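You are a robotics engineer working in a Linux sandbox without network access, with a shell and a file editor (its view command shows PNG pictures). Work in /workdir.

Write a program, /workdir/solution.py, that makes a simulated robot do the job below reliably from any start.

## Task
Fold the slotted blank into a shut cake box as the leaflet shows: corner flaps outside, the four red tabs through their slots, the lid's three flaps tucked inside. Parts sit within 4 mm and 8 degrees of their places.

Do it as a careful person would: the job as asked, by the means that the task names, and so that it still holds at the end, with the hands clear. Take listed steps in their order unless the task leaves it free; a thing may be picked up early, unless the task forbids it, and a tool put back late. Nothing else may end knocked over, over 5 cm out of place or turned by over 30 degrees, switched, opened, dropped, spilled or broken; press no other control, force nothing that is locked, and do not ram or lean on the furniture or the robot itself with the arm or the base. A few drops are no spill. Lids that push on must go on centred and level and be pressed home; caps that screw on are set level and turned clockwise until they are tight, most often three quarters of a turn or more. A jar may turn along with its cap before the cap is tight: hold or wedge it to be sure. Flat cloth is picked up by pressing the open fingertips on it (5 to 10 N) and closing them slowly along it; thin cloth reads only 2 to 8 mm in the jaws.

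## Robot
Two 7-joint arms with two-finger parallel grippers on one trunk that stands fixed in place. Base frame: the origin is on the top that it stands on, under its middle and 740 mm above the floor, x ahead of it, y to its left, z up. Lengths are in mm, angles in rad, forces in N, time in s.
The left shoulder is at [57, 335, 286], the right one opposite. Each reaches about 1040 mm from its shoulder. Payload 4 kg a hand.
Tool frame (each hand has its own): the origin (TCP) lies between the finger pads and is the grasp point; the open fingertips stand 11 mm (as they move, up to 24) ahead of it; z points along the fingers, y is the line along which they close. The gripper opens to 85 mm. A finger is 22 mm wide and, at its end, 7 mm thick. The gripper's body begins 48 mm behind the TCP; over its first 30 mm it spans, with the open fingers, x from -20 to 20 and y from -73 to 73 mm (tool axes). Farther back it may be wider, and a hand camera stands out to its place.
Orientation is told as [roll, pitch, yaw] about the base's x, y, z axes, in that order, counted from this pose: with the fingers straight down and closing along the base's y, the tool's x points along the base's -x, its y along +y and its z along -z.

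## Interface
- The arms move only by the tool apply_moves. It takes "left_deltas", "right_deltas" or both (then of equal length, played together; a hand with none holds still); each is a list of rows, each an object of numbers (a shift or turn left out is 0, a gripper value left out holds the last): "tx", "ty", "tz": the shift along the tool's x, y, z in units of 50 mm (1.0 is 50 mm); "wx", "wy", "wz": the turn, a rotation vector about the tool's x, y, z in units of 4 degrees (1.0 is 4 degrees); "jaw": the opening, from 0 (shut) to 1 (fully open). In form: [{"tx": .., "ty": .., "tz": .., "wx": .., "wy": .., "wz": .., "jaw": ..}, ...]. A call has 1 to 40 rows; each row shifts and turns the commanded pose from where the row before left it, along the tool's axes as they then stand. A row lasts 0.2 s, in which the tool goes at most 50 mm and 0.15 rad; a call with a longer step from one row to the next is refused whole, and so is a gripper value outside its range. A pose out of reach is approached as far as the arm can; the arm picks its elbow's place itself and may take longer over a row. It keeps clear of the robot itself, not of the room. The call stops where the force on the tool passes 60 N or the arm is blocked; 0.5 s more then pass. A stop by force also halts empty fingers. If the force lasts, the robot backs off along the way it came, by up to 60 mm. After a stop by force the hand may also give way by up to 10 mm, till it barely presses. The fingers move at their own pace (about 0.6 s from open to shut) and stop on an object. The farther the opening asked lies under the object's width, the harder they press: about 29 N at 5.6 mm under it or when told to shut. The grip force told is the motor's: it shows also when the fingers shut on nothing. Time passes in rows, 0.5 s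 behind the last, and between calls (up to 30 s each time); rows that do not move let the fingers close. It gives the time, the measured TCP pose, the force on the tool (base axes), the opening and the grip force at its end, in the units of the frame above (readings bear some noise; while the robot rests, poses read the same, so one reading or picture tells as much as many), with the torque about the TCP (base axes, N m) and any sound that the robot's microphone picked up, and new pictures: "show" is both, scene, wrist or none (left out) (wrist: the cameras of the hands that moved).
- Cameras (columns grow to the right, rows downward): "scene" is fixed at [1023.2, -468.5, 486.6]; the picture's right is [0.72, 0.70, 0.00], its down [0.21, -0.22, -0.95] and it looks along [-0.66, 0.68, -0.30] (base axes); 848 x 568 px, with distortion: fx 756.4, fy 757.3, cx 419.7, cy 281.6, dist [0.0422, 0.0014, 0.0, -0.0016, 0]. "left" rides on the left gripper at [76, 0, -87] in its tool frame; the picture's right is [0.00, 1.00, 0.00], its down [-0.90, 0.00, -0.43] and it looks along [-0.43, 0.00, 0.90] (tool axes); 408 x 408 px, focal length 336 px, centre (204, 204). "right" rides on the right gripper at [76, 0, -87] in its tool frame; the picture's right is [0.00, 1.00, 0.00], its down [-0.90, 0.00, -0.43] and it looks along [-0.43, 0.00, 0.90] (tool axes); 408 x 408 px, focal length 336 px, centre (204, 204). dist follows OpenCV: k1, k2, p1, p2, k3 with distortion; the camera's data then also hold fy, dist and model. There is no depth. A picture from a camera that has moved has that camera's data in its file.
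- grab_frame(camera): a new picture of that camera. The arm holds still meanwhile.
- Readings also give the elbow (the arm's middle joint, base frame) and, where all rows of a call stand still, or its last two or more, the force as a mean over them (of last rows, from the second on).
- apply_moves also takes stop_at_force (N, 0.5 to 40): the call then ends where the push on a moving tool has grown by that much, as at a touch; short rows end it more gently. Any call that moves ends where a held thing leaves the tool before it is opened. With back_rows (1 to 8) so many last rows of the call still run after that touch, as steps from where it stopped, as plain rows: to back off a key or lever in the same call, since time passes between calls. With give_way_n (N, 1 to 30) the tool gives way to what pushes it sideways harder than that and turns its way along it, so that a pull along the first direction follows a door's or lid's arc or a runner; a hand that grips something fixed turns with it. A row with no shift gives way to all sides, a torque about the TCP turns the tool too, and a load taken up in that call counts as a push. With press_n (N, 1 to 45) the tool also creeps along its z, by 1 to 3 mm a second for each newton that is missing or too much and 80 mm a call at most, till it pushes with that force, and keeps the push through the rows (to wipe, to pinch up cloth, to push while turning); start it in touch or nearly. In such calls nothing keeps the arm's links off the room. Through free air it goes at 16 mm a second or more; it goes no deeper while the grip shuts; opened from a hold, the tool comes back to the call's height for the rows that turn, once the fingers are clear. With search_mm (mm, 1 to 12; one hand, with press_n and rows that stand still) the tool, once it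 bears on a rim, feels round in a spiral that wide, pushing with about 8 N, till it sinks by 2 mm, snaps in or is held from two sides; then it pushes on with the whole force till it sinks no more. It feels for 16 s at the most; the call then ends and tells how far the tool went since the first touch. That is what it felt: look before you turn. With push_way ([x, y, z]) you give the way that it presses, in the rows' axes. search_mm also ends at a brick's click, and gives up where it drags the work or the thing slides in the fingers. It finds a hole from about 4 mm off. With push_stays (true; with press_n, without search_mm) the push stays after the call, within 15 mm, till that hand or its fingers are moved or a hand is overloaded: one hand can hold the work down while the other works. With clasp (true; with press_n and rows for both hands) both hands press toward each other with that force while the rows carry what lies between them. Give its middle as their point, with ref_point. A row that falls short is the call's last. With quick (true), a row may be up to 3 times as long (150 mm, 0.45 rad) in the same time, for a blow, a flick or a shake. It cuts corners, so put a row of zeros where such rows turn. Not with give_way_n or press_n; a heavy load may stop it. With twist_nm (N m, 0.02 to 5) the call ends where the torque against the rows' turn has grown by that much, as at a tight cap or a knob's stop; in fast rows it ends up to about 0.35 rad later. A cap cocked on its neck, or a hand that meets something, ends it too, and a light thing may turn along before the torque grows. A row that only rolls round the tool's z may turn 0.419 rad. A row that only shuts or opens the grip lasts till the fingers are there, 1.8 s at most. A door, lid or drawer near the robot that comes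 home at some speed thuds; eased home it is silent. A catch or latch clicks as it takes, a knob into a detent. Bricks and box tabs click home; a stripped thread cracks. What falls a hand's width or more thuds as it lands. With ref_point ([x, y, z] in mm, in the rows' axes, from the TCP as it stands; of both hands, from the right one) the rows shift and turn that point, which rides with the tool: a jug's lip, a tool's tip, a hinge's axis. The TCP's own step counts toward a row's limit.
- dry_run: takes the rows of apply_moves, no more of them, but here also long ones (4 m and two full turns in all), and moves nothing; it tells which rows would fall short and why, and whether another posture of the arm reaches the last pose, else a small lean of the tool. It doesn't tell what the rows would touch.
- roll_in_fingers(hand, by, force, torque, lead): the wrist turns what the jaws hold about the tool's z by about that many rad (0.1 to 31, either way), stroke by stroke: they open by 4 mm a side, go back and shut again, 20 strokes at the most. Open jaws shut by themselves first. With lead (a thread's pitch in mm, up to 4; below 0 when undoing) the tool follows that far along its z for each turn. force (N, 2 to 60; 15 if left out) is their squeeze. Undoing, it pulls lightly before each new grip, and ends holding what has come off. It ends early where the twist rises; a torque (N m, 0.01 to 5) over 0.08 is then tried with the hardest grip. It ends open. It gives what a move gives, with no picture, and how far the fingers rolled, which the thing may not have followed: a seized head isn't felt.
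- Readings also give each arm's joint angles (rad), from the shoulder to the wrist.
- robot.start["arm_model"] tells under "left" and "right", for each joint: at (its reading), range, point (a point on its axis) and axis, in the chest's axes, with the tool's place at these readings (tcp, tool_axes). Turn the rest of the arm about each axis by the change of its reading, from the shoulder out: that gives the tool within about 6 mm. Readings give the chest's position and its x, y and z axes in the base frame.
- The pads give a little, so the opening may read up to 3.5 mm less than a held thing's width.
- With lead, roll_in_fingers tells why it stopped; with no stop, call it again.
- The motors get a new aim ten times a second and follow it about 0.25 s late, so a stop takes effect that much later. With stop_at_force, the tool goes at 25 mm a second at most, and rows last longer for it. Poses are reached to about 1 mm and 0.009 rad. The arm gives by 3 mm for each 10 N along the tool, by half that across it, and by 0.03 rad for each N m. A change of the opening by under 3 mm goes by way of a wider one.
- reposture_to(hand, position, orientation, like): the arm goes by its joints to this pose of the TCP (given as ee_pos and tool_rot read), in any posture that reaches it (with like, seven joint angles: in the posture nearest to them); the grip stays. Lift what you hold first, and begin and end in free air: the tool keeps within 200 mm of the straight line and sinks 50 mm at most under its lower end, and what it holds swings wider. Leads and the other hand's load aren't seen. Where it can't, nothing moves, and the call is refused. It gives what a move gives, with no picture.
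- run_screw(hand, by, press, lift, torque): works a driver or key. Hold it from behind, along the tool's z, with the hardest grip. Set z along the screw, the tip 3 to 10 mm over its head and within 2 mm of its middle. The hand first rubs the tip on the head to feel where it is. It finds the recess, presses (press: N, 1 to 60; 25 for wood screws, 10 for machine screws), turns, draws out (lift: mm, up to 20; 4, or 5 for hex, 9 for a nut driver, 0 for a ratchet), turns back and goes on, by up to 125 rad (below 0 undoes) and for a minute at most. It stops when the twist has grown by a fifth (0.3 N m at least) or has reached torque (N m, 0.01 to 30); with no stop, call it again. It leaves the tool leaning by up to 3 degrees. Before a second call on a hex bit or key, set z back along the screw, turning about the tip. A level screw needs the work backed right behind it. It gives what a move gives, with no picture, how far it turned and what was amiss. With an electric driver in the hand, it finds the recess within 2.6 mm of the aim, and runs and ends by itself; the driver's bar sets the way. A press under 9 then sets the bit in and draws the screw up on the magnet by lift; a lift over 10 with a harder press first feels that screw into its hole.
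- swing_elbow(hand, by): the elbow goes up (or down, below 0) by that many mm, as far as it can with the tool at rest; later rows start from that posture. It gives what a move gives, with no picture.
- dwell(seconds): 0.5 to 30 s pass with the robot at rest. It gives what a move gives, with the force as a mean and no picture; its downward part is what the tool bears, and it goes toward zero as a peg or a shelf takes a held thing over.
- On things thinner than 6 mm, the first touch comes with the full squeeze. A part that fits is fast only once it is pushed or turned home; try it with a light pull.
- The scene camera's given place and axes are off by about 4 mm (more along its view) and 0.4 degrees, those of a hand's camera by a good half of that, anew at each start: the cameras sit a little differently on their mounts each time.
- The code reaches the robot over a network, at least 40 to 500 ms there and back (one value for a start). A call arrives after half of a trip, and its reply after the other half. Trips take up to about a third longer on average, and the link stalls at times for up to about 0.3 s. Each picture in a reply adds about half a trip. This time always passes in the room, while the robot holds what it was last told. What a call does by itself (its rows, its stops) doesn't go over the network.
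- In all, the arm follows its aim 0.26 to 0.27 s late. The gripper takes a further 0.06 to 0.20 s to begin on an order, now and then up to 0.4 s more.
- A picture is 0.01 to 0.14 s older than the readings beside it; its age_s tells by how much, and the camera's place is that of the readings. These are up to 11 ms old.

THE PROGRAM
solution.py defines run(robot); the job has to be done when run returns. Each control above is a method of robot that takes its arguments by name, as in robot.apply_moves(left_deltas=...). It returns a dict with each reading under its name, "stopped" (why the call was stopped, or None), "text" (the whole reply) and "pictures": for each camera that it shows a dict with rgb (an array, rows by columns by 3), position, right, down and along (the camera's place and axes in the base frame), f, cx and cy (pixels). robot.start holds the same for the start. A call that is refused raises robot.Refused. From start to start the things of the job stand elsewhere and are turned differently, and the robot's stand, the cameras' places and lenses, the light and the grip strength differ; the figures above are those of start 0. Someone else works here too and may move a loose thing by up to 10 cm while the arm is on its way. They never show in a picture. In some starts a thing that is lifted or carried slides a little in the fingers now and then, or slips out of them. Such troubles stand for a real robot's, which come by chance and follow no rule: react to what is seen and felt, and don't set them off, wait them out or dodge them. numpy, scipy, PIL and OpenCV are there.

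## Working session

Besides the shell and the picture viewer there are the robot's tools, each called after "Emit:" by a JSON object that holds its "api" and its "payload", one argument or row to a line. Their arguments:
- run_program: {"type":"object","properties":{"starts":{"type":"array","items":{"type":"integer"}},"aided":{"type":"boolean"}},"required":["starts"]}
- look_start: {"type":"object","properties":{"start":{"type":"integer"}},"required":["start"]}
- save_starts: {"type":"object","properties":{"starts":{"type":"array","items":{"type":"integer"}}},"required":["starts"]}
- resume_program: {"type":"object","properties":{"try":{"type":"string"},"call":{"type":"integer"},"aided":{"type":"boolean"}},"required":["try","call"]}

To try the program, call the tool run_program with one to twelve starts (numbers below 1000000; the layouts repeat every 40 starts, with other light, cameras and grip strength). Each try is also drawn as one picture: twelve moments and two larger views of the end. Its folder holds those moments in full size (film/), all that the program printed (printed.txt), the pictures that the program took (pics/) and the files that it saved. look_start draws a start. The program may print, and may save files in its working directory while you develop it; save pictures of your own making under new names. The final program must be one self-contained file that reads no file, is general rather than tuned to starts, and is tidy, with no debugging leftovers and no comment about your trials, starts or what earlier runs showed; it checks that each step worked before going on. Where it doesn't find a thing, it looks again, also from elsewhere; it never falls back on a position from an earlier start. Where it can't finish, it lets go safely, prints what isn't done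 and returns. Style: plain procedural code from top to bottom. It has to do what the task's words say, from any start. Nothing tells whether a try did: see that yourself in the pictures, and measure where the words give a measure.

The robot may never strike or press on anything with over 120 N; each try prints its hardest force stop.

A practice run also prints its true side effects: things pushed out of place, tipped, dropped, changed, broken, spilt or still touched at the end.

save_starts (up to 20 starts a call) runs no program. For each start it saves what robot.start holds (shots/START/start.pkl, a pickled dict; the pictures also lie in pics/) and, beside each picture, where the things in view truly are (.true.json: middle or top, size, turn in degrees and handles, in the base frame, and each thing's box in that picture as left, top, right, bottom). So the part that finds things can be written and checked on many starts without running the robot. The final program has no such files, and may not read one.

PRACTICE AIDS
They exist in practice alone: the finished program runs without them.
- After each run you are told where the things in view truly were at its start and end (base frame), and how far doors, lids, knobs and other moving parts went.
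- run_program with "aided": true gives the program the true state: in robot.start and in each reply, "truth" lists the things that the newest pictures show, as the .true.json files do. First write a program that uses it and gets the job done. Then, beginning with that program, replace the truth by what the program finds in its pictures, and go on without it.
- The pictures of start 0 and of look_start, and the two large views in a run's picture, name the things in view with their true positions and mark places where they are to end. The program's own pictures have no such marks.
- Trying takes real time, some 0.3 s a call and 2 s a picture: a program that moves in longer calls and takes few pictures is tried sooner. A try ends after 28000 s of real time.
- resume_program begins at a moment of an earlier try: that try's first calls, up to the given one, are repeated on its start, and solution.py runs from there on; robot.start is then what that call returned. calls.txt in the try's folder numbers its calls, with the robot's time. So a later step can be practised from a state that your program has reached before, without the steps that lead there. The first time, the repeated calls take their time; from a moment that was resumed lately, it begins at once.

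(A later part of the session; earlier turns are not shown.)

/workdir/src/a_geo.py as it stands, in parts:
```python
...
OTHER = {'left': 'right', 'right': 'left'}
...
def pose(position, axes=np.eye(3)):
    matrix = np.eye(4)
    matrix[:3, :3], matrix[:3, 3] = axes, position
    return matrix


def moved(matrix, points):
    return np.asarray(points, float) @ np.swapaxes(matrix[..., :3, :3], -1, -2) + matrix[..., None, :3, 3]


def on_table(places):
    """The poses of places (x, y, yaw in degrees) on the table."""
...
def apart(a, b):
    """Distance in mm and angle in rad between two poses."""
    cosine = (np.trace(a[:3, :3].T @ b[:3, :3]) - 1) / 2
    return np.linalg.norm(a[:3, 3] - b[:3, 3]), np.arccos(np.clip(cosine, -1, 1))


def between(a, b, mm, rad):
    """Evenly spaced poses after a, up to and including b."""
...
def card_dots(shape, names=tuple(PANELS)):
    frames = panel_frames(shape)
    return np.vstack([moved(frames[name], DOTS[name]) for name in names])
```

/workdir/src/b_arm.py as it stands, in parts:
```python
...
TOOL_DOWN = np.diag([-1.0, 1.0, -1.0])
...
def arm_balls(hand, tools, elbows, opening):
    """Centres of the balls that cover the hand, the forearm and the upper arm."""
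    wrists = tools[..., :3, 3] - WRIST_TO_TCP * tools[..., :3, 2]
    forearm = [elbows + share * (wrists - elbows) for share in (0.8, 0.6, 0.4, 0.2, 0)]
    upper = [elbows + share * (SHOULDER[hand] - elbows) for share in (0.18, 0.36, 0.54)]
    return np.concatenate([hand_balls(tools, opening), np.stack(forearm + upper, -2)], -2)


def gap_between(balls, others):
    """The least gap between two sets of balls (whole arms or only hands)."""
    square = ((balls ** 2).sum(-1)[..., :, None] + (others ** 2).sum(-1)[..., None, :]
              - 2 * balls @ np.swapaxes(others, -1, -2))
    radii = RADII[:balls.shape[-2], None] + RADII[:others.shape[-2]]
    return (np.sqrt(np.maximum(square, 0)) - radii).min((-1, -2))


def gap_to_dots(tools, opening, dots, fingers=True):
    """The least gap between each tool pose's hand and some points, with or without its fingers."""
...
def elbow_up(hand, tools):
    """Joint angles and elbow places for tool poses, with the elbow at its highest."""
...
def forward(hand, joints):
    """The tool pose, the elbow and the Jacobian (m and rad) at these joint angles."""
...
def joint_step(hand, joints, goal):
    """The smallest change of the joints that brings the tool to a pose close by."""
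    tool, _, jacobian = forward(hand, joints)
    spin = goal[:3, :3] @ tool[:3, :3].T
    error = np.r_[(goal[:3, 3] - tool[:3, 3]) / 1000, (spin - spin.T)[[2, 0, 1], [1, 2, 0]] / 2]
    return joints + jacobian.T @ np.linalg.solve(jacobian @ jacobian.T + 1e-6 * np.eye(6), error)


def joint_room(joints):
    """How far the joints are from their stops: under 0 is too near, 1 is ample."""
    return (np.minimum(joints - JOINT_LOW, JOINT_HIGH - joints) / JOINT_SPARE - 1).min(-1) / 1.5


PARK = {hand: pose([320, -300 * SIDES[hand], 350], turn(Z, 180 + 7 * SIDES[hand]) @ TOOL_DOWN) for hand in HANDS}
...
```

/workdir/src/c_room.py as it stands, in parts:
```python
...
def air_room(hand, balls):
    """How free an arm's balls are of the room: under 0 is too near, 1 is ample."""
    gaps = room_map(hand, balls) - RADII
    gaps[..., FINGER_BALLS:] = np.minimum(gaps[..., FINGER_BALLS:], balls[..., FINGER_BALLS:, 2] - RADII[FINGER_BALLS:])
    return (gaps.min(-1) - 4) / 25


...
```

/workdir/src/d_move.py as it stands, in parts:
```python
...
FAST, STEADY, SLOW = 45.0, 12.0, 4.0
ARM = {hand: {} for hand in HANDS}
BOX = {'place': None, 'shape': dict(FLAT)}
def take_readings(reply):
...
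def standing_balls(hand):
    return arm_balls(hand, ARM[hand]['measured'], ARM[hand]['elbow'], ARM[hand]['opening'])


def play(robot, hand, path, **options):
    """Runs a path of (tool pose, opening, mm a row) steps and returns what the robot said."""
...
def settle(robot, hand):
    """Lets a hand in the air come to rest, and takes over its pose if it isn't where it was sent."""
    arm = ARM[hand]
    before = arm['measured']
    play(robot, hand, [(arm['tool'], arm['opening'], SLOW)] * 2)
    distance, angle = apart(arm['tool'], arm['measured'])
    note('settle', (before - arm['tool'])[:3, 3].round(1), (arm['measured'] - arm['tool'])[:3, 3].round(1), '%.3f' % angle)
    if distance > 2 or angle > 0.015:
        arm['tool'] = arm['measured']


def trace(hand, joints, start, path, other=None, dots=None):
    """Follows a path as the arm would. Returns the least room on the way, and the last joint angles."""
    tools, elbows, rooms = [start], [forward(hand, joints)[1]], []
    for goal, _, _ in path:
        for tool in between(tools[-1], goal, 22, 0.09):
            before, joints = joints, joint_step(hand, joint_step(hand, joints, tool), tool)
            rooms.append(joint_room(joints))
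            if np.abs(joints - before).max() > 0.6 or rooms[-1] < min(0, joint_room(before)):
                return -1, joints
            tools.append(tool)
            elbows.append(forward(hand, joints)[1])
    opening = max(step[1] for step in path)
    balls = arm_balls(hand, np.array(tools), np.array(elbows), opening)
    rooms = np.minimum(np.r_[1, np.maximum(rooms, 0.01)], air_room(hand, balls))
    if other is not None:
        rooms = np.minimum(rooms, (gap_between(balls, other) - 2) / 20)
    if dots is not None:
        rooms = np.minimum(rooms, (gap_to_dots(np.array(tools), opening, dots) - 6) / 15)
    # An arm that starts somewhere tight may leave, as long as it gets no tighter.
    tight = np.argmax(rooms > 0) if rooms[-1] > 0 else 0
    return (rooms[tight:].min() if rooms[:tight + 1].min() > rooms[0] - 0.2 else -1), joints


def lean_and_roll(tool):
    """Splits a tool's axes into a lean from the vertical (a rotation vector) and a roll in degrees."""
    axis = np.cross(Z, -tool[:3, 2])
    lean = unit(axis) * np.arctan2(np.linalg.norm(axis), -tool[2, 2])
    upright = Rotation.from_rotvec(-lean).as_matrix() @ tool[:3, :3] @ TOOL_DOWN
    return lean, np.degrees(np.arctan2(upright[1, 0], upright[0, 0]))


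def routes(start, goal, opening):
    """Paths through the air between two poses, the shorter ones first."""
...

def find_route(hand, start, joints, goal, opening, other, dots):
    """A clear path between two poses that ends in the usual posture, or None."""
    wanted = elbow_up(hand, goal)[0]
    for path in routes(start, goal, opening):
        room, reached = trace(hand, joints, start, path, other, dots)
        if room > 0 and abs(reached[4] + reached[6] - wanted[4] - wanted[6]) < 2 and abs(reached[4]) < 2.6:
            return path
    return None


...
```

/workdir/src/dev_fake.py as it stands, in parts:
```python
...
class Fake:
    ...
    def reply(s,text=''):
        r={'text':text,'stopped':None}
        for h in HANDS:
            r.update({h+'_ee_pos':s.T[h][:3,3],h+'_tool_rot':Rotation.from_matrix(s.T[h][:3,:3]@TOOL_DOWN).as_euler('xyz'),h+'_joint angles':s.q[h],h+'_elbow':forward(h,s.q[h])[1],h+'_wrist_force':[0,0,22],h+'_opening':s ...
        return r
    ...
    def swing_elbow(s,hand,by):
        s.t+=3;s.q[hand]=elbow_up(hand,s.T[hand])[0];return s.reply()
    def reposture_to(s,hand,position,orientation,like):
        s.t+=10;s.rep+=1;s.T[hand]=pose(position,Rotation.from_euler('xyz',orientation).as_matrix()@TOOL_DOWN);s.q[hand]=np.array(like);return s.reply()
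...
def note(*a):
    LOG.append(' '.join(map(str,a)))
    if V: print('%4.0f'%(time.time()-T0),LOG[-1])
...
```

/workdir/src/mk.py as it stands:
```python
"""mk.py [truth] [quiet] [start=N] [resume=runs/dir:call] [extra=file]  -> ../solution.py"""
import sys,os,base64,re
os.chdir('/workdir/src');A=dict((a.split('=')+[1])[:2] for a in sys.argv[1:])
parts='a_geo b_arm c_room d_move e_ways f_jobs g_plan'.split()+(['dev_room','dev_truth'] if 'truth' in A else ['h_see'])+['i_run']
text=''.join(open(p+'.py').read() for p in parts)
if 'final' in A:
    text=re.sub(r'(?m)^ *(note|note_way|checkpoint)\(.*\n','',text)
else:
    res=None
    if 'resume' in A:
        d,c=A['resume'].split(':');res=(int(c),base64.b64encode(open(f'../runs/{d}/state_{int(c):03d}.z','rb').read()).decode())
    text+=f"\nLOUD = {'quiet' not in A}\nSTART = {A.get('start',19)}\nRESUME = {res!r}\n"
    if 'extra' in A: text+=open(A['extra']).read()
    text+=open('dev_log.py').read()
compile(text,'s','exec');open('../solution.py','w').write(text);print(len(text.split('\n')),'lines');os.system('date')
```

```bash
cd /workdir/src; python3 - <<'E'
s=open('d_move.py').read()
i=s.index('def trace(');j=s.index('def lean_and_roll')
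s=s[:i]+'''def trace(hand, joints, start, path, other=None, dots=None):
    """Follows a path as the arm would. Returns the least room on the way, and the last joint angles."""
    tools, elbows, rooms = [start], [forward(hand, joints)[1]], [joint_room(joints)]
    for goal, _, _ in path:
        for tool in between(tools[-1], goal, 22, 0.09):
            before, joints = joints, joint_step(hand, joint_step(hand, joints, tool), tool)
            rooms.append(joint_room(joints))
            if np.abs(joints - before).max() > 0.6 or rooms[-1] < min(-0.5, rooms[-2]):
                return -1, joints
            tools.append(tool)
            elbows.append(forward(hand, joints)[1])
    opening = max(step[1] for step in path)
    balls = arm_balls(hand, np.array(tools), np.array(elbows), opening)
    rooms = np.minimum(np.maximum(rooms, 0.2 * np.array(rooms)), air_room(hand, balls))
    if other is not None:
        rooms = np.minimum(rooms, (gap_between(balls, other) - 2) / 20)
    if dots is not None:
        rooms = np.minimum(rooms, (gap_to_dots(np.array(tools), opening, dots) - 6) / 15)
    # An arm that starts somewhere tight may leave, as long as it gets no tighter.
    tight = np.argmax(rooms > 0)
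    return (rooms[tight:] if rooms[:tight + 1].min() > rooms[0] - 0.1 else rooms).min(), joints


'''+s[j:]
i=s.index('def find_route(')
s=s[:i]+'''def find_route(hand, start, joints, goal, opening, other, dots, least=0):
    """A clear path between two poses that ends in the usual posture, or None."""
    wanted, best = elbow_up(hand, goal)[0], (least, None)
    for path in routes(start, goal, opening):
        room, reached = trace(hand, joints, start, path, other, dots)
        if room > best[0] and abs(reached[4] + reached[6] - wanted[4] - wanted[6]) < 2 and abs(reached[4]) < 2.6:
            best = room, path
            if room > 0:
                break
    return best[1]


def route_from_here(hand, goal, opening):
    dots = None if BOX['place'] is None else moved(on_table(BOX['place']), card_dots(BOX['shape']))
    return find_route(hand, ARM[hand]['tool'], ARM[hand]['joints'], goal, opening, standing_balls(OTHER[hand]), dots, TIGHTEST)


def raise_elbow(robot, hand):
    highest = elbow_up(hand, ARM[hand]['tool'])[1]
    if np.linalg.norm(ARM[hand]['elbow'] - highest) > 35:
        take_readings(robot.swing_elbow(hand=hand, by=float(highest[2] - ARM[hand]['elbow'][2] + 5)))


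def reposture(robot, hand, tool):
    angles = Rotation.from_matrix(tool[:3, :3] @ TOOL_DOWN).as_euler('xyz')
    take_readings(robot.reposture_to(hand=hand, position=tool[:3, 3].tolist(), orientation=angles.tolist(),
                                     like=elbow_up(hand, tool)[0].tolist()))
    ARM[hand]['tool'] = tool if apart(tool, ARM[hand]['measured'])[0] < 5 else ARM[hand]['measured']
    note('reposture', hand, (ARM[hand]['joints'] - elbow_up(hand, tool)[0]).round(2))


def park(robot, hand):
    """Takes a hand up and out of the way, into the usual posture."""
    arm = ARM[hand]
    if apart(arm['tool'], PARK[hand])[0] > 8:
        path = route_from_here(hand, PARK[hand], arm['opening'])
        if path is None:
            raise_elbow(robot, hand)
            path = route_from_here(hand, PARK[hand], arm['opening'])
        lifted = pose(max(0, 260 - arm['tool'][2, 3]) * Z) @ arm['tool']
        play(robot, hand, path or [(lifted, arm['opening'], FAST)])
    off = np.abs(arm['joints'] - elbow_up(hand, PARK[hand])[0]).max()
    if off > 1.2 or apart(arm['tool'], PARK[hand])[0] > 8:
        reposture(robot, hand, PARK[hand])
    elif off > 0.25:
        raise_elbow(robot, hand)


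def travel(robot, hand, path):
    """Takes a hand through the air to the start of a path, in a posture that can follow the rest of it."""
    goal, opening, _ = path[0]
    route = route_from_here(hand, goal, opening)
    if route is None:
        raise RuntimeError(f'no clear way for the {hand} hand')
    play(robot, hand, route)
    other = standing_balls(OTHER[hand])
    best = trace(hand, elbow_up(hand, goal)[0], goal, path[1:], other)[0]
    if trace(hand, ARM[hand]['joints'], goal, path[1:], other)[0] < min(0.4, best - 0.05):
        raise_elbow(robot, hand)
    if trace(hand, ARM[hand]['joints'], goal, path[1:], other)[0] < TIGHTEST:
        raise RuntimeError(f'the {hand} arm has too little room')


'''
s=s.replace("ARM = {","TIGHTEST = -0.09\nARM = {")
s=s.replace("    before = arm['measured']\n","").replace("""    note('settle', (before - arm['tool'])[:3, 3].round(1), (arm['measured'] - arm['tool'])[:3, 3].round(1), '%.3f' % angle)
    if distance > 2 or angle > 0.015:
""","""    if distance > 2.2 or angle > 0.015:
        note('resync', (arm['measured'] - arm['tool'])[:3, 3].round(1), '%.3f' % angle)
""")
open('d_move.py','w').write(s)
s=open('dev_fake.py').read()
s=s.replace("s.t+=3;s.q[hand]=elbow_up(hand,s.T[hand])[0];return s.reply()","""s.t+=3;q,e=elbow_up(hand,s.T[hand]);d=s.q[hand]-q
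        q=q+d*min(1,28/np.linalg.norm(forward(hand,s.q[hand])[1]-e))
        for i in range(4): q=joint_step(hand,q,s.T[hand])
        s.q[hand]=q;return s.reply()""")
open('dev_fake.py','w').write(s)
E
python3 mk.py truth quiet resume=022_start19:159 extra=x1.py; export OMP_NUM_THREADS=1; (python3 dev_fake.py 0 1 2 3 4 5 6 7 8 9 10 11 12 13 > f1.txt 2>&1 &) 
```

```text
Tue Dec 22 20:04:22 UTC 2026
1292 lines
```

Emit:
{"api": "resume_program", "payload": {
  "try": "022_start19",
  "call": 159,
  "aided": true
}}

```text
start 19: the program crashed; ended at 446 s after 2 calls; force stops 0; side effects: none; picture: runs/023_start19/film.png
truly, at the start (base frame, mm): sturdy cake box middle [220.0, -12.0, 1.0], turned -166.0 degrees; cake box leaflet middle [487.0, -317.0, 133.0], turned -87.0 degrees; green staff t-shirt middle [607.0, 143.0, 44.0], its own corners (two of the hem, then the upper outer ends) [[513.0, 135.0, 4.0], [617.0, 162.0, 2.0], [526.0, 14.0, 12.0], [538.0, 202.0, 1.0]], the middle of its top edge [717.0, 111.0, 5.0], 12% lying open; sturdy cake box left dust flap middle [350.0, -174.0, 6.0], turned to 14.0 degrees (shut 90.0, open 0.0); sturdy cake box front left tab middle [304.0, 90.0, 12.0], turned to 16.0 degrees (shut 84.0, open 0.0); sturdy cake box back left tab middle [342.0, -64.0, 8.0], turned to 16.0 degrees (shut 84.0, open 0.0); sturdy cake box tuck flap middle [282.0, -262.0, 4.0], turned to 16.0 degrees (shut 90.0, open 0.0); sturdy cake box back left corner flap middle [325.0, -82.0, 3.0], turned to 10.0 degrees (shut 90.0, open 0.0); sturdy cake box front left corner flap middle [280.0, 98.0, 10.0], turned to 10.0 degrees (shut 90.0, open 0.0); sturdy cake box lid middle [265.0, -194.0, 1.0], turned to -0.0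 degrees (shut 90.0, open 0.0); sturdy cake box left wall middle [319.0, 13.0, 9.0], turned to 14.0 degrees (shut 90.0, open 0.0); sturdy cake box back wall middle [243.0, -103.0, 1.0], turned to -0.0 degrees (shut 90.0, open 0.0); sturdy cake box right dust flap middle [181.0, -215.0, 6.0], turned to 14.0 degrees (shut 90.0, open 0.0); sturdy cake box front wall middle [198.0, 79.0, 8.0], turned to 12.0 degrees (shut 90.0, open 0.0); sturdy cake box back right corner flap middle [160.0, -123.0, 3.0], turned to 10.0 degrees (shut 90.0, open 0.0)
truly, at the end (base frame, mm): sturdy cake box middle [251.0, 150.0, 1.0], turned -168.0 degrees; sturdy cake box right wall middle [185.0, 136.0, 35.0], turned to 93.7 degrees (shut 90.0, open 0.0); sturdy cake box back right tab middle [183.0, 53.0, 28.0], turned to 81.1 degrees (shut 84.0, open 0.0); sturdy cake box front right corner flap middle [156.0, 190.0, 33.0], turned to 5.9 degrees (shut 90.0, open 0.0); sturdy cake box front right tab middle [142.0, 180.0, 20.0], turned to 86.2 degrees (shut 84.0, open 0.0); sturdy cake box front wall middle [238.0, 209.0, 34.0], turned to 90.5 degrees (shut 90.0, open 0.0); sturdy cake box back right corner flap middle [192.0, 42.0, 12.0], turned to 50.0 degrees (shut 90.0, open 0.0); sturdy cake box left wall middle [318.0, 164.0, 35.0], turned to 90.0 degrees (shut 90.0, open 0.0); sturdy cake box back wall middle [270.0, 57.0, 1.0], turned to 0.0 degrees (shut 90.0, open 0.0); sturdy cake box front left corner flap middle [310.0, 210.0, 33.0], turned to 90.7 degrees (shut 90.0, open 0.0); sturdy cake box front left tab middle [308.0, 193.0, 20.0], turned to 87.0 degrees (shut 84.0, open 0.0); sturdy cake box back left tab middle [349.0, 88.0, 28.0], turned to 92.2 degrees (shut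 84.0, open 0.0); sturdy cake box back left corner flap middle [347.0, 75.0, 12.0], turned to 54.2 degrees (shut 90.0, open 0.0); sturdy cake box right dust flap middle [204.0, -52.0, 6.0], turned to 14.0 degrees (shut 90.0, open 0.0); sturdy cake box lid middle [289.0, -34.0, 1.0], turned to -0.0 degrees (shut 90.0, open 0.0); sturdy cake box tuck flap middle [303.0, -103.0, 4.0], turned to 16.0 degrees (shut 90.0, open 0.0)
truly, parts that move: sturdy cake box left dust flap turns from 90 (shut) to 0 (open) degrees: 14 at the start, 14 to 14 on the way, 14 at the end; sturdy cake box front left tab turns from 84 (shut) to 0 (open) degrees: 16 at the start, 16 to 87.1 on the way, 87 at the end; sturdy cake box back left tab turns from 84 (shut) to 0 (open) degrees: 16 at the start, 16 to 92.2 on the way, 92.2 at the end; sturdy cake box tuck flap turns from 90 (shut) to 0 (open) degrees: 16 at the start, 16 to 16 on the way, 16 at the end; sturdy cake box back left corner flap turns from 90 (shut) to 0 (open) degrees: 10 at the start, 10 to 54.2 on the way, 54.2 at the end; sturdy cake box front left corner flap turns from 90 (shut) to 0 (open) degrees: 10 at the start, 5.5 to 90.8 on the way, 90.7 at the end; sturdy cake box lid turns from 90 (shut) to 0 (open) degrees: -0 at the start, -0.1 to -0 on the way, -0 at the end; sturdy cake box left wall turns from 90 (shut) to 0 (open) degrees: 14 at the start, 14 to 90 on the way, 90 at the end
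Traceback (most recent call last):
  File "solution.py", line 1290, in run
    plain_run(Counted(robot))
    ~~~~~~~~~^^^^^^^^^^^^^^^^
  File "solution.py", line 1229, in run
    do_step(robot, 3)
    ~~~~~~~^^^^^^^^^^
  File "solution.py", line 1171, in do_step
    relocate(robot, coming_stages(index, jobs), shunned)
    ~~~~~~~~^^^^^^^^^^^^^^^^^^^^^^^^^^^^^^^^^^^^^^^^^^^^
  File "solution.py", line 1142, in relocate
    begin(robot, hand, way)
    ~~~~~^^^^^^^^^^^^^^^^^^
  File "solution.py", line 1100, in begin
    travel(robot, hand, placed(way['path'] + way['leave'], on_table(BOX['place'])))
    ~~~~~~^^^^^^^^^^^^^^^^^^^^^^^^^^^^^^^^^^^^^^^^^^^^^^^^^^^^^^^^^^^^^^^^^^^^^^^^^
  File "solution.py", line 486, in travel
    raise RuntimeError(f'the {hand} arm has too little room')
RuntimeError: the right arm has too little room
```

```bash
cd /workdir; cut -c1-190 runs/023_start19/log.txt; cut -c1-200 src/f1.txt
```

```text
159    0 carry right pinch [ 251.  150. -168.] -> [ 226. -250.   12.]
0 cpu 61 robot 797 repostures 1 carries 3 min score 0.95 last: ['way left 0 25 -16 1 F [ 0.  0. 22.] ']
1 cpu 61 robot 781 repostures 0 carries 3 min score 0.63 last: ['way right 0 25 -32 1 F [ 0.  0. 22.] ']
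```

```bash
cd /workdir; ls; ls src; wc -l src/*.py; cat src/f1.txt | tail -40; ps aux | grep python | head
```

```text
mk.sh
pics
runs
shots
solution.py
src
start0
work
a_geo.py
b_arm.py
c_room.py
d_move.py
dev_fake.py
dev_log.py
dev_room.py
dev_truth.py
e_ways.py
f1.txt
f_jobs.py
g_plan.py
i_run.py
mk.py
t_plan.py
t_tip.py
x1.py
x_bench.py
  139 src/a_geo.py
  134 src/b_arm.py
   53 src/c_room.py
  162 src/d_move.py
   52 src/dev_fake.py
   60 src/dev_log.py
   12 src/dev_room.py
   49 src/dev_truth.py
  220 src/e_ways.py
   95 src/f_jobs.py
  216 src/g_plan.py
  109 src/i_run.py
   15 src/mk.py
   15 src/t_plan.py
   24 src/t_tip.py
   38 src/x1.py
   33 src/x_bench.py
 1426 total
0 cpu 61 robot 797 repostures 1 carries 3 min score 0.95 last: ['way left 0 25 -16 1 F [ 0.  0. 22.] ']
1 cpu 61 robot 781 repostures 0 carries 3 min score 0.63 last: ['way right 0 25 -32 1 F [ 0.  0. 22.] ']
agent     3255  0.0  0.0   4320  2600 ?        S    20:07   0:00 grep python
```

```bash
cd /workdir/src; cat a_geo.py b_arm.py c_room.py
```

```text
"""Folds the slotted blank into a shut cake box, following the leaflet.

Lengths are in mm and card angles in degrees. Poses are 4 x 4 matrices. The blank's own
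frame lies on the table under the middle of its base, x to the right and y toward the lid.
"""
import itertools

import cv2
import numpy as np
from scipy import ndimage
from scipy.spatial.transform import Rotation

X, Y, Z = np.eye(3)
HANDS = ('left', 'right')
OTHER = {'left': 'right', 'right': 'left'}
SIDES = {'left': -1, 'right': 1}


# ---------------------------------------------------------------- geometry

def unit(v):
    v = np.asarray(v, float)
    return v / np.maximum(np.linalg.norm(v, axis=-1, keepdims=True), 1e-12)


def turn(axis, degrees):
    return Rotation.from_rotvec(np.radians(degrees) * unit(axis)).as_matrix()


def pose(position, axes=np.eye(3)):
    matrix = np.eye(4)
    matrix[:3, :3], matrix[:3, 3] = axes, position
    return matrix


def moved(matrix, points):
    return np.asarray(points, float) @ np.swapaxes(matrix[..., :3, :3], -1, -2) + matrix[..., None, :3, 3]


def on_table(places):
    """The poses of places (x, y, yaw in degrees) on the table."""
    places = np.asarray(places, float)
    poses = np.tile(np.eye(4), (*places.shape[:-1], 1, 1))
    cosine, sine = np.cos(np.radians(places[..., 2])), np.sin(np.radians(places[..., 2]))
    poses[..., 0, 0], poses[..., 0, 1], poses[..., 1, 0], poses[..., 1, 1] = cosine, -sine, sine, cosine
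    poses[..., :2, 3] = places[..., :2]
    return poses


def place_of(ground):
    return np.array([*ground[:2, 3], np.degrees(np.arctan2(ground[1, 0], ground[0, 0]))])


def axes_from(z, x):
    z = unit(z)
    x = unit(x - z * (x @ z))
    return np.column_stack([x, np.cross(z, x), z])


def wrap(degrees):
    return (degrees + 180) % 360 - 180


def apart(a, b):
    """Distance in mm and angle in rad between two poses."""
    cosine = (np.trace(a[:3, :3].T @ b[:3, :3]) - 1) / 2
    return np.linalg.norm(a[:3, 3] - b[:3, 3]), np.arccos(np.clip(cosine, -1, 1))


def between(a, b, mm, rad):
    """Evenly spaced poses after a, up to and including b."""
    distance, angle = apart(a, b)
    count = int(max(1, np.ceil(distance / mm), np.ceil(angle / rad)))
    shares = np.arange(1, count + 1)[:, None] / count
    spin = Rotation.from_matrix(a[:3, :3].T @ b[:3, :3]).as_rotvec()
    poses = np.tile(np.eye(4), (count, 1, 1))
    poses[:, :3, :3] = a[:3, :3] @ Rotation.from_rotvec(shares * spin).as_matrix()
    poses[:, :3, 3] = a[:3, 3] + shares * (b[:3, 3] - a[:3, 3])
    return list(poses)


# ---------------------------------------------------------------- the blank

# Each panel: its parent, the start of its crease there, the directions along and out from
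# the crease, and its outline in those two directions.
PANELS = {'base': (None, (0, 0), (1, 0), (0, 1), [(-69, -61), (69, -61), (69, 61), (-69, 61)])}
PANELS['front wall'] = ('base', (0, -61), (1, 0), (0, -1), [(-71, 0), (71, 0), (71, 66), (-71, 66)])
PANELS['back wall'] = ('base', (0, 61), (1, 0), (0, 1), [(-71, 0), (71, 0), (71, 67), (-71, 67)])
PANELS['lid'] = ('back wall', (0, 67), (1, 0), (0, 1), [(-66.6, 0), (66.6, 0), (66.6, 120), (-66.6, 120)])
PANELS['tuck flap'] = ('lid', (0, 120), (1, 0), (0, 1), [(-66, 0), (66, 0), (66, 11), (58, 19), (-58, 19), (-66, 11)])
for side, sign in SIDES.items():
    PANELS[f'{side} wall'] = ('base', (69 * sign, 0), (0, 1), (sign, 0), [(-60, 0), (60, 0), (60, 66.3), (-60, 66.3)])
    PANELS[f'{side} dust flap'] = ('lid', (66.6 * sign, 0), (0, 1), (sign, 0), [(2, 0), (116, 0), (62, 60)])
    for end in ('front', 'back'):
        PANELS[f'{end} {side} corner flap'] = (f'{end} wall', (71 * sign, 0), (0, 1), (sign, 0),
                                               [(2, 0), (65.3, 0), (64.3, 17.5), (42, 30), (4.3, 30)])
        PANELS[f'{end} {side} tab'] = (f'{end} {side} corner flap', (0, 30), (1, 0), (0, 1),
                                       [(10.2, 0), (29.2, 0), (29.3, 5), (25.5, 11), (14.2, 11), (10.2, 5)])

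# A shape gives every crease's angle, and how far the tray is tipped on to its back wall.
FLAT = {'tipped': 0, 'front wall': 12, 'back wall': 0, 'lid': 0, 'tuck flap': 16}
for side in SIDES:
    FLAT.update({f'{side} wall': 14, f'{side} dust flap': 14})
    for end in ('front', 'back'):
        FLAT.update({f'{end} {side} corner flap': 10, f'{end} {side} tab': 16})


def panel_frames(shape):
    """Each panel's frame: x along its crease, y out from it, z out of its inner face."""
    frames = {'base': pose([0, 61, 1], turn(X, -shape['tipped'])) @ pose([0, -61, 0])}
    for name, (parent, start, along, out, _) in PANELS.items():
        if parent:
            cosine, sine = np.cos(np.radians(shape[name])), np.sin(np.radians(shape[name]))
            frames[name] = frames[parent] @ np.array([[along[0], out[0] * cosine, -out[0] * sine, start[0]],
                                                      [along[1], out[1] * cosine, -out[1] * sine, start[1]],
                                                      [0, sine, cosine, 0], [0, 0, 0, 1]])
    return frames


def outline_dots(outline, step):
    """Points round an outline and on a coarser grid inside it."""
    corners = np.array(outline, float)
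    dots = [np.linspace(a, b, int(np.linalg.norm(b - a) / step) + 1, endpoint=False)
            for a, b in zip(corners, np.roll(corners, -1, 0))]
    low, high = corners.min(0), corners.max(0)
    for dot in itertools.product(*[np.arange(low[i] + 2 * step, high[i] - step, 2 * step) for i in (0, 1)]):
        if cv2.pointPolygonTest(corners.astype('f4'), dot, False) > 0:
            dots.append([dot])
    return np.pad(np.vstack(dots), ((0, 0), (0, 1)))


DOTS = {name: outline_dots(panel[4], 8) for name, panel in PANELS.items()}


def card_dots(shape, names=tuple(PANELS)):
    frames = panel_frames(shape)
    return np.vstack([moved(frames[name], DOTS[name]) for name in names])


# ---------------------------------------------------------------- the arms

SHOULDER = {'left': np.array([60, 330, 285.7]), 'right': np.array([60, -330, 285.7])}
JOINT_SIGN = {'left': np.array([-1, 1, 1, 1, 1, 1, 1]), 'right': np.array([1, 1, -1, 1, -1, 1, -1])}
UPPER_ARM, FOREARM, WRIST_TO_TCP = 420.8, 314.4, 309.5
JOINT_LOW = np.array([-3.054, -2.199, -3.054, 0.035, -3.054, -2.042, -3.054])
JOINT_HIGH = np.array([3.054, 2.199, 3.054, 2.531, 3.054, 2.042, 3.054])
JOINT_SPARE = np.array([0.1, 0.1, 0.1, 0.035, 0.12, 0.08, 0.12])
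TOOL_DOWN = np.diag([-1.0, 1.0, -1.0])
FULLY_OPEN = 85.0

# Balls that cover a hand with shut fingers: x, y, z from the TCP, radius, and the share of
# the opening by which each moves outward.
HAND_BALLS = np.array([
    (0, 1, 13, 12, .5), (0, -1, 13, 12, -.5), (0, 6, -6, 17, .5), (0, -6, -6, 17, -.5),
    (0, 16, -30, 23, .45), (0, -16, -30, 23, -.45), (0, 38, -62, 26, .12), (0, -38, -62, 26, -.12),
    (0, 0, -85, 40, 0), (-30, 0, -98, 30, 0), (80, 0, -98, 31, 0), (52, 0, -128, 22, 0), (0, 0, -135, 44, 0),
    (52, 24, -178, 28, 0), (52, -24, -178, 28, 0), (0, 0, -185, 46, 0), (0, 0, -240, 47, 0), (0, 0, -305, 56, 0)])
FINGER_BALLS = 8
ARM_RADIUS = 50
RADII = np.r_[HAND_BALLS[:, 3], [ARM_RADIUS] * 8]


def fingertips_ahead(opening):
    return float(np.interp(opening, [0, 20, 42, 64, 85], [24, 23.9, 22.2, 17.8, 10.7]))


def tool_at(tip, axes, opening=0):
    """The tool pose that has the middle of its fingertips at this point."""
    return pose(tip - axes[:, 2] * fingertips_ahead(opening), axes)


def drawn_back(tool, mm):
    return tool @ pose([0, 0, -mm])


def finger_corners(axes, opening=0):
    """The corners of both fingertips, from their middle; the first four are the +y finger's."""
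    return np.array([(x, finger * (opening / 2 + y), 0)
                     for finger in (1, -1) for y in (0, 7) for x in (-11, 11)]) @ axes.T


def hand_balls(tools, opening):
    centres = HAND_BALLS[:, :3] + np.outer(HAND_BALLS[:, 4] * opening, Y)
    centres[:6, 2] += fingertips_ahead(opening) - 24
    return moved(tools, centres)


def arm_balls(hand, tools, elbows, opening):
    """Centres of the balls that cover the hand, the forearm and the upper arm."""
    wrists = tools[..., :3, 3] - WRIST_TO_TCP * tools[..., :3, 2]
    forearm = [elbows + share * (wrists - elbows) for share in (0.8, 0.6, 0.4, 0.2, 0)]
    upper = [elbows + share * (SHOULDER[hand] - elbows) for share in (0.18, 0.36, 0.54)]
    return np.concatenate([hand_balls(tools, opening), np.stack(forearm + upper, -2)], -2)


def gap_between(balls, others):
    """The least gap between two sets of balls (whole arms or only hands)."""
    square = ((balls ** 2).sum(-1)[..., :, None] + (others ** 2).sum(-1)[..., None, :]
              - 2 * balls @ np.swapaxes(others, -1, -2))
    radii = RADII[:balls.shape[-2], None] + RADII[:others.shape[-2]]
    return (np.sqrt(np.maximum(square, 0)) - radii).min((-1, -2))


def gap_to_dots(tools, opening, dots, fingers=True):
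    """The least gap between each tool pose's hand and some points, with or without its fingers."""
    local = (dots - tools[..., None, :3, 3]) @ tools[..., :3, :3]
    x, y = np.abs(local[..., 0]), np.abs(local[..., 1]) - opening / 2
    back = fingertips_ahead(opening) - local[..., 2]
    links = np.minimum(0.8 * (back - 8), 63 - 0.38 * opening)
    gap = np.maximum.reduce([x - 20, 0.8 * (y - links), 40 - back, back - 115, np.minimum(6 - y, 66 - back)])
    if fingers:
        gap = np.minimum(gap, np.maximum.reduce([x - 11, -y, 0.85 * (y - 7 - 0.6 * np.maximum(back - 4, 0)),
                                                 -back, back - 46]))
    for ball in HAND_BALLS[FINGER_BALLS:FINGER_BALLS + 5]:
        gap = np.minimum(gap, np.linalg.norm(local - ball[:3], axis=-1) - ball[3])
    return gap.min(-1)


def zyz_angles(axes):
    return (np.arctan2(axes[..., 1, 2], axes[..., 0, 2]), np.arccos(np.clip(axes[..., 2, 2], -1, 1)),
            np.arctan2(axes[..., 2, 1], -axes[..., 2, 0]))


def elbow_up(hand, tools):
    """Joint angles and elbow places for tool poses, with the elbow at its highest."""
    wrists = tools[..., :3, 3] - WRIST_TO_TCP * tools[..., :3, 2]
    span = np.linalg.norm(wrists - SHOULDER[hand], axis=-1)
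    ahead = unit(wrists - SHOULDER[hand])
    up = unit(Z - ahead * ahead[..., 2:])
    rise = np.arccos(np.clip((UPPER_ARM ** 2 + span ** 2 - FOREARM ** 2) / (2 * UPPER_ARM * span), -1, 1))[..., None]
    bend = np.arccos(np.clip((span ** 2 - UPPER_ARM ** 2 - FOREARM ** 2) / (2 * UPPER_ARM * FOREARM), -1, 1))
    upper, across = ahead * np.cos(rise) + up * np.sin(rise), np.cross(up, ahead)
    elbows = SHOULDER[hand] + UPPER_ARM * upper
    fore = unit(wrists - elbows)
    q1 = np.arctan2(ahead[..., 1], ahead[..., 0])
    q2 = np.arctan2(upper[..., 0] * np.cos(q1) + upper[..., 1] * np.sin(q1), upper[..., 2])
    q5, q6, q7 = zyz_angles(np.stack([np.cross(across, fore), across, fore], -2) @ (tools[..., :3, :3] * [-1, -1, 1]))
    flip = np.abs(q5) > 2.0
    q5, q6, q7 = q5 - flip * np.pi * np.sign(q5), np.where(flip, -q6, q6), q7 - flip * np.pi * np.sign(q7)
    return np.stack([q1, q2, 0 * q1, bend, q5, q6, q7], -1) * JOINT_SIGN[hand], elbows


def forward(hand, joints):
    """The tool pose, the elbow and the Jacobian (m and rad) at these joint angles."""
    frame, point, axes, points = np.eye(3), SHOULDER[hand], [], []
    for index, angle in enumerate(joints * JOINT_SIGN[hand]):
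        point = point + frame[:, 2] * {3: UPPER_ARM, 4: FOREARM}.get(index, 0)
        c, s = np.cos(angle), np.sin(angle)
        axes.append(frame[:, 1 if index % 2 else 2] * JOINT_SIGN[hand][index])
        points.append(point)
        frame = frame @ ([[c, 0, s], [0, 1, 0], [-s, 0, c]] if index % 2 else [[c, -s, 0], [s, c, 0], [0, 0, 1]])
    tcp = point + WRIST_TO_TCP * frame[:, 2]
    jacobian = np.hstack([np.cross(axes, tcp - points) / 1000, axes]).T
    return pose(tcp, frame * [-1, -1, 1]), points[3], jacobian


def joint_step(hand, joints, goal):
    """The smallest change of the joints that brings the tool to a pose close by."""
    tool, _, jacobian = forward(hand, joints)
    spin = goal[:3, :3] @ tool[:3, :3].T
    error = np.r_[(goal[:3, 3] - tool[:3, 3]) / 1000, (spin - spin.T)[[2, 0, 1], [1, 2, 0]] / 2]
    return joints + jacobian.T @ np.linalg.solve(jacobian @ jacobian.T + 1e-6 * np.eye(6), error)


def joint_room(joints):
    """How far the joints are from their stops: under 0 is too near, 1 is ample."""
    return (np.minimum(joints - JOINT_LOW, JOINT_HIGH - joints) / JOINT_SPARE - 1).min(-1) / 1.5


PARK = {hand: pose([320, -300 * SIDES[hand], 350], turn(Z, 180 + 7 * SIDES[hand]) @ TOOL_DOWN) for hand in HANDS}
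PARKED = {hand: arm_balls(hand, PARK[hand], elbow_up(hand, PARK[hand])[1], 30) for hand in HANDS}


# ---------------------------------------------------------------- the room

CELL = 10.0
GRID_LOW, GRID_SIZE = np.array([-350.0, -750.0, 0.0]), np.array([106, 151, 80])
GRID = GRID_LOW + CELL * np.stack(np.indices(GRID_SIZE, dtype='f4'), -1)
ROOM = {}


def gap_to_stand(points):
    """Distance to the robot's mast, its foot and the two arm bases."""
    x, y, z = points[..., 0], points[..., 1], points[..., 2]
    foot = np.maximum(np.hypot(x, y) - 55, z - 75)
    plate = np.maximum.reduce([np.abs(x + 20) - 92, np.abs(y) - 32, np.abs(z - 85) - 35])
    pole = np.hypot(x + 0.27 * np.maximum(z - 110, 0), y) - 22
    bases = np.maximum(np.hypot(x - 60, np.abs(y) - 330) - 48, z - 335)
    return np.minimum.reduce([foot, plate, pole, bases])


def depth_map(inside):
    """How far each cell lies inside a region; outside it is negative."""
    cells = ndimage.distance_transform_edt(inside) - ndimage.distance_transform_edt(~inside) + 0.5 - inside
    return (CELL * cells).astype('f4')


def set_room(filled, table):
    """Keeps distance maps for the cells that things fill, for the table's top and for each arm."""
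    ROOM['things'], ROOM['table'] = depth_map(~filled), depth_map(table)[..., None]
    for hand in HANDS:
        ROOM[hand] = np.minimum(ROOM['things'], gap_to_stand(GRID))
        for centre, radius in zip(PARKED[OTHER[hand]], RADII):
            ROOM[hand] = np.minimum(ROOM[hand], np.linalg.norm(GRID - centre, axis=-1) - radius)


def room_map(name, points):
    cells = np.clip(np.rint((points - GRID_LOW) / CELL).astype(int), 0, np.array(ROOM[name].shape) - 1)
    return ROOM[name][cells[..., 0], cells[..., 1], cells[..., 2]]


def air_room(hand, balls):
    """How free an arm's balls are of the room: under 0 is too near, 1 is ample."""
    gaps = room_map(hand, balls) - RADII
    gaps[..., FINGER_BALLS:] = np.minimum(gaps[..., FINGER_BALLS:], balls[..., FINGER_BALLS:, 2] - RADII[FINGER_BALLS:])
    return (gaps.min(-1) - 4) / 25


def card_room(dots, rests, grounds):
    """How free the card is of other things, and how well the table bears it, at these poses."""
    dots = moved(grounds, dots)
    return np.minimum.reduce([(room_map('things', dots).min(-1) - 4) / 20,
                              (room_map('table', moved(grounds, rests)).min(-1) - 4) / 15,
                              1 + np.clip(gap_to_stand(dots).min(-1) - 10, -60, 0) / 80])
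```

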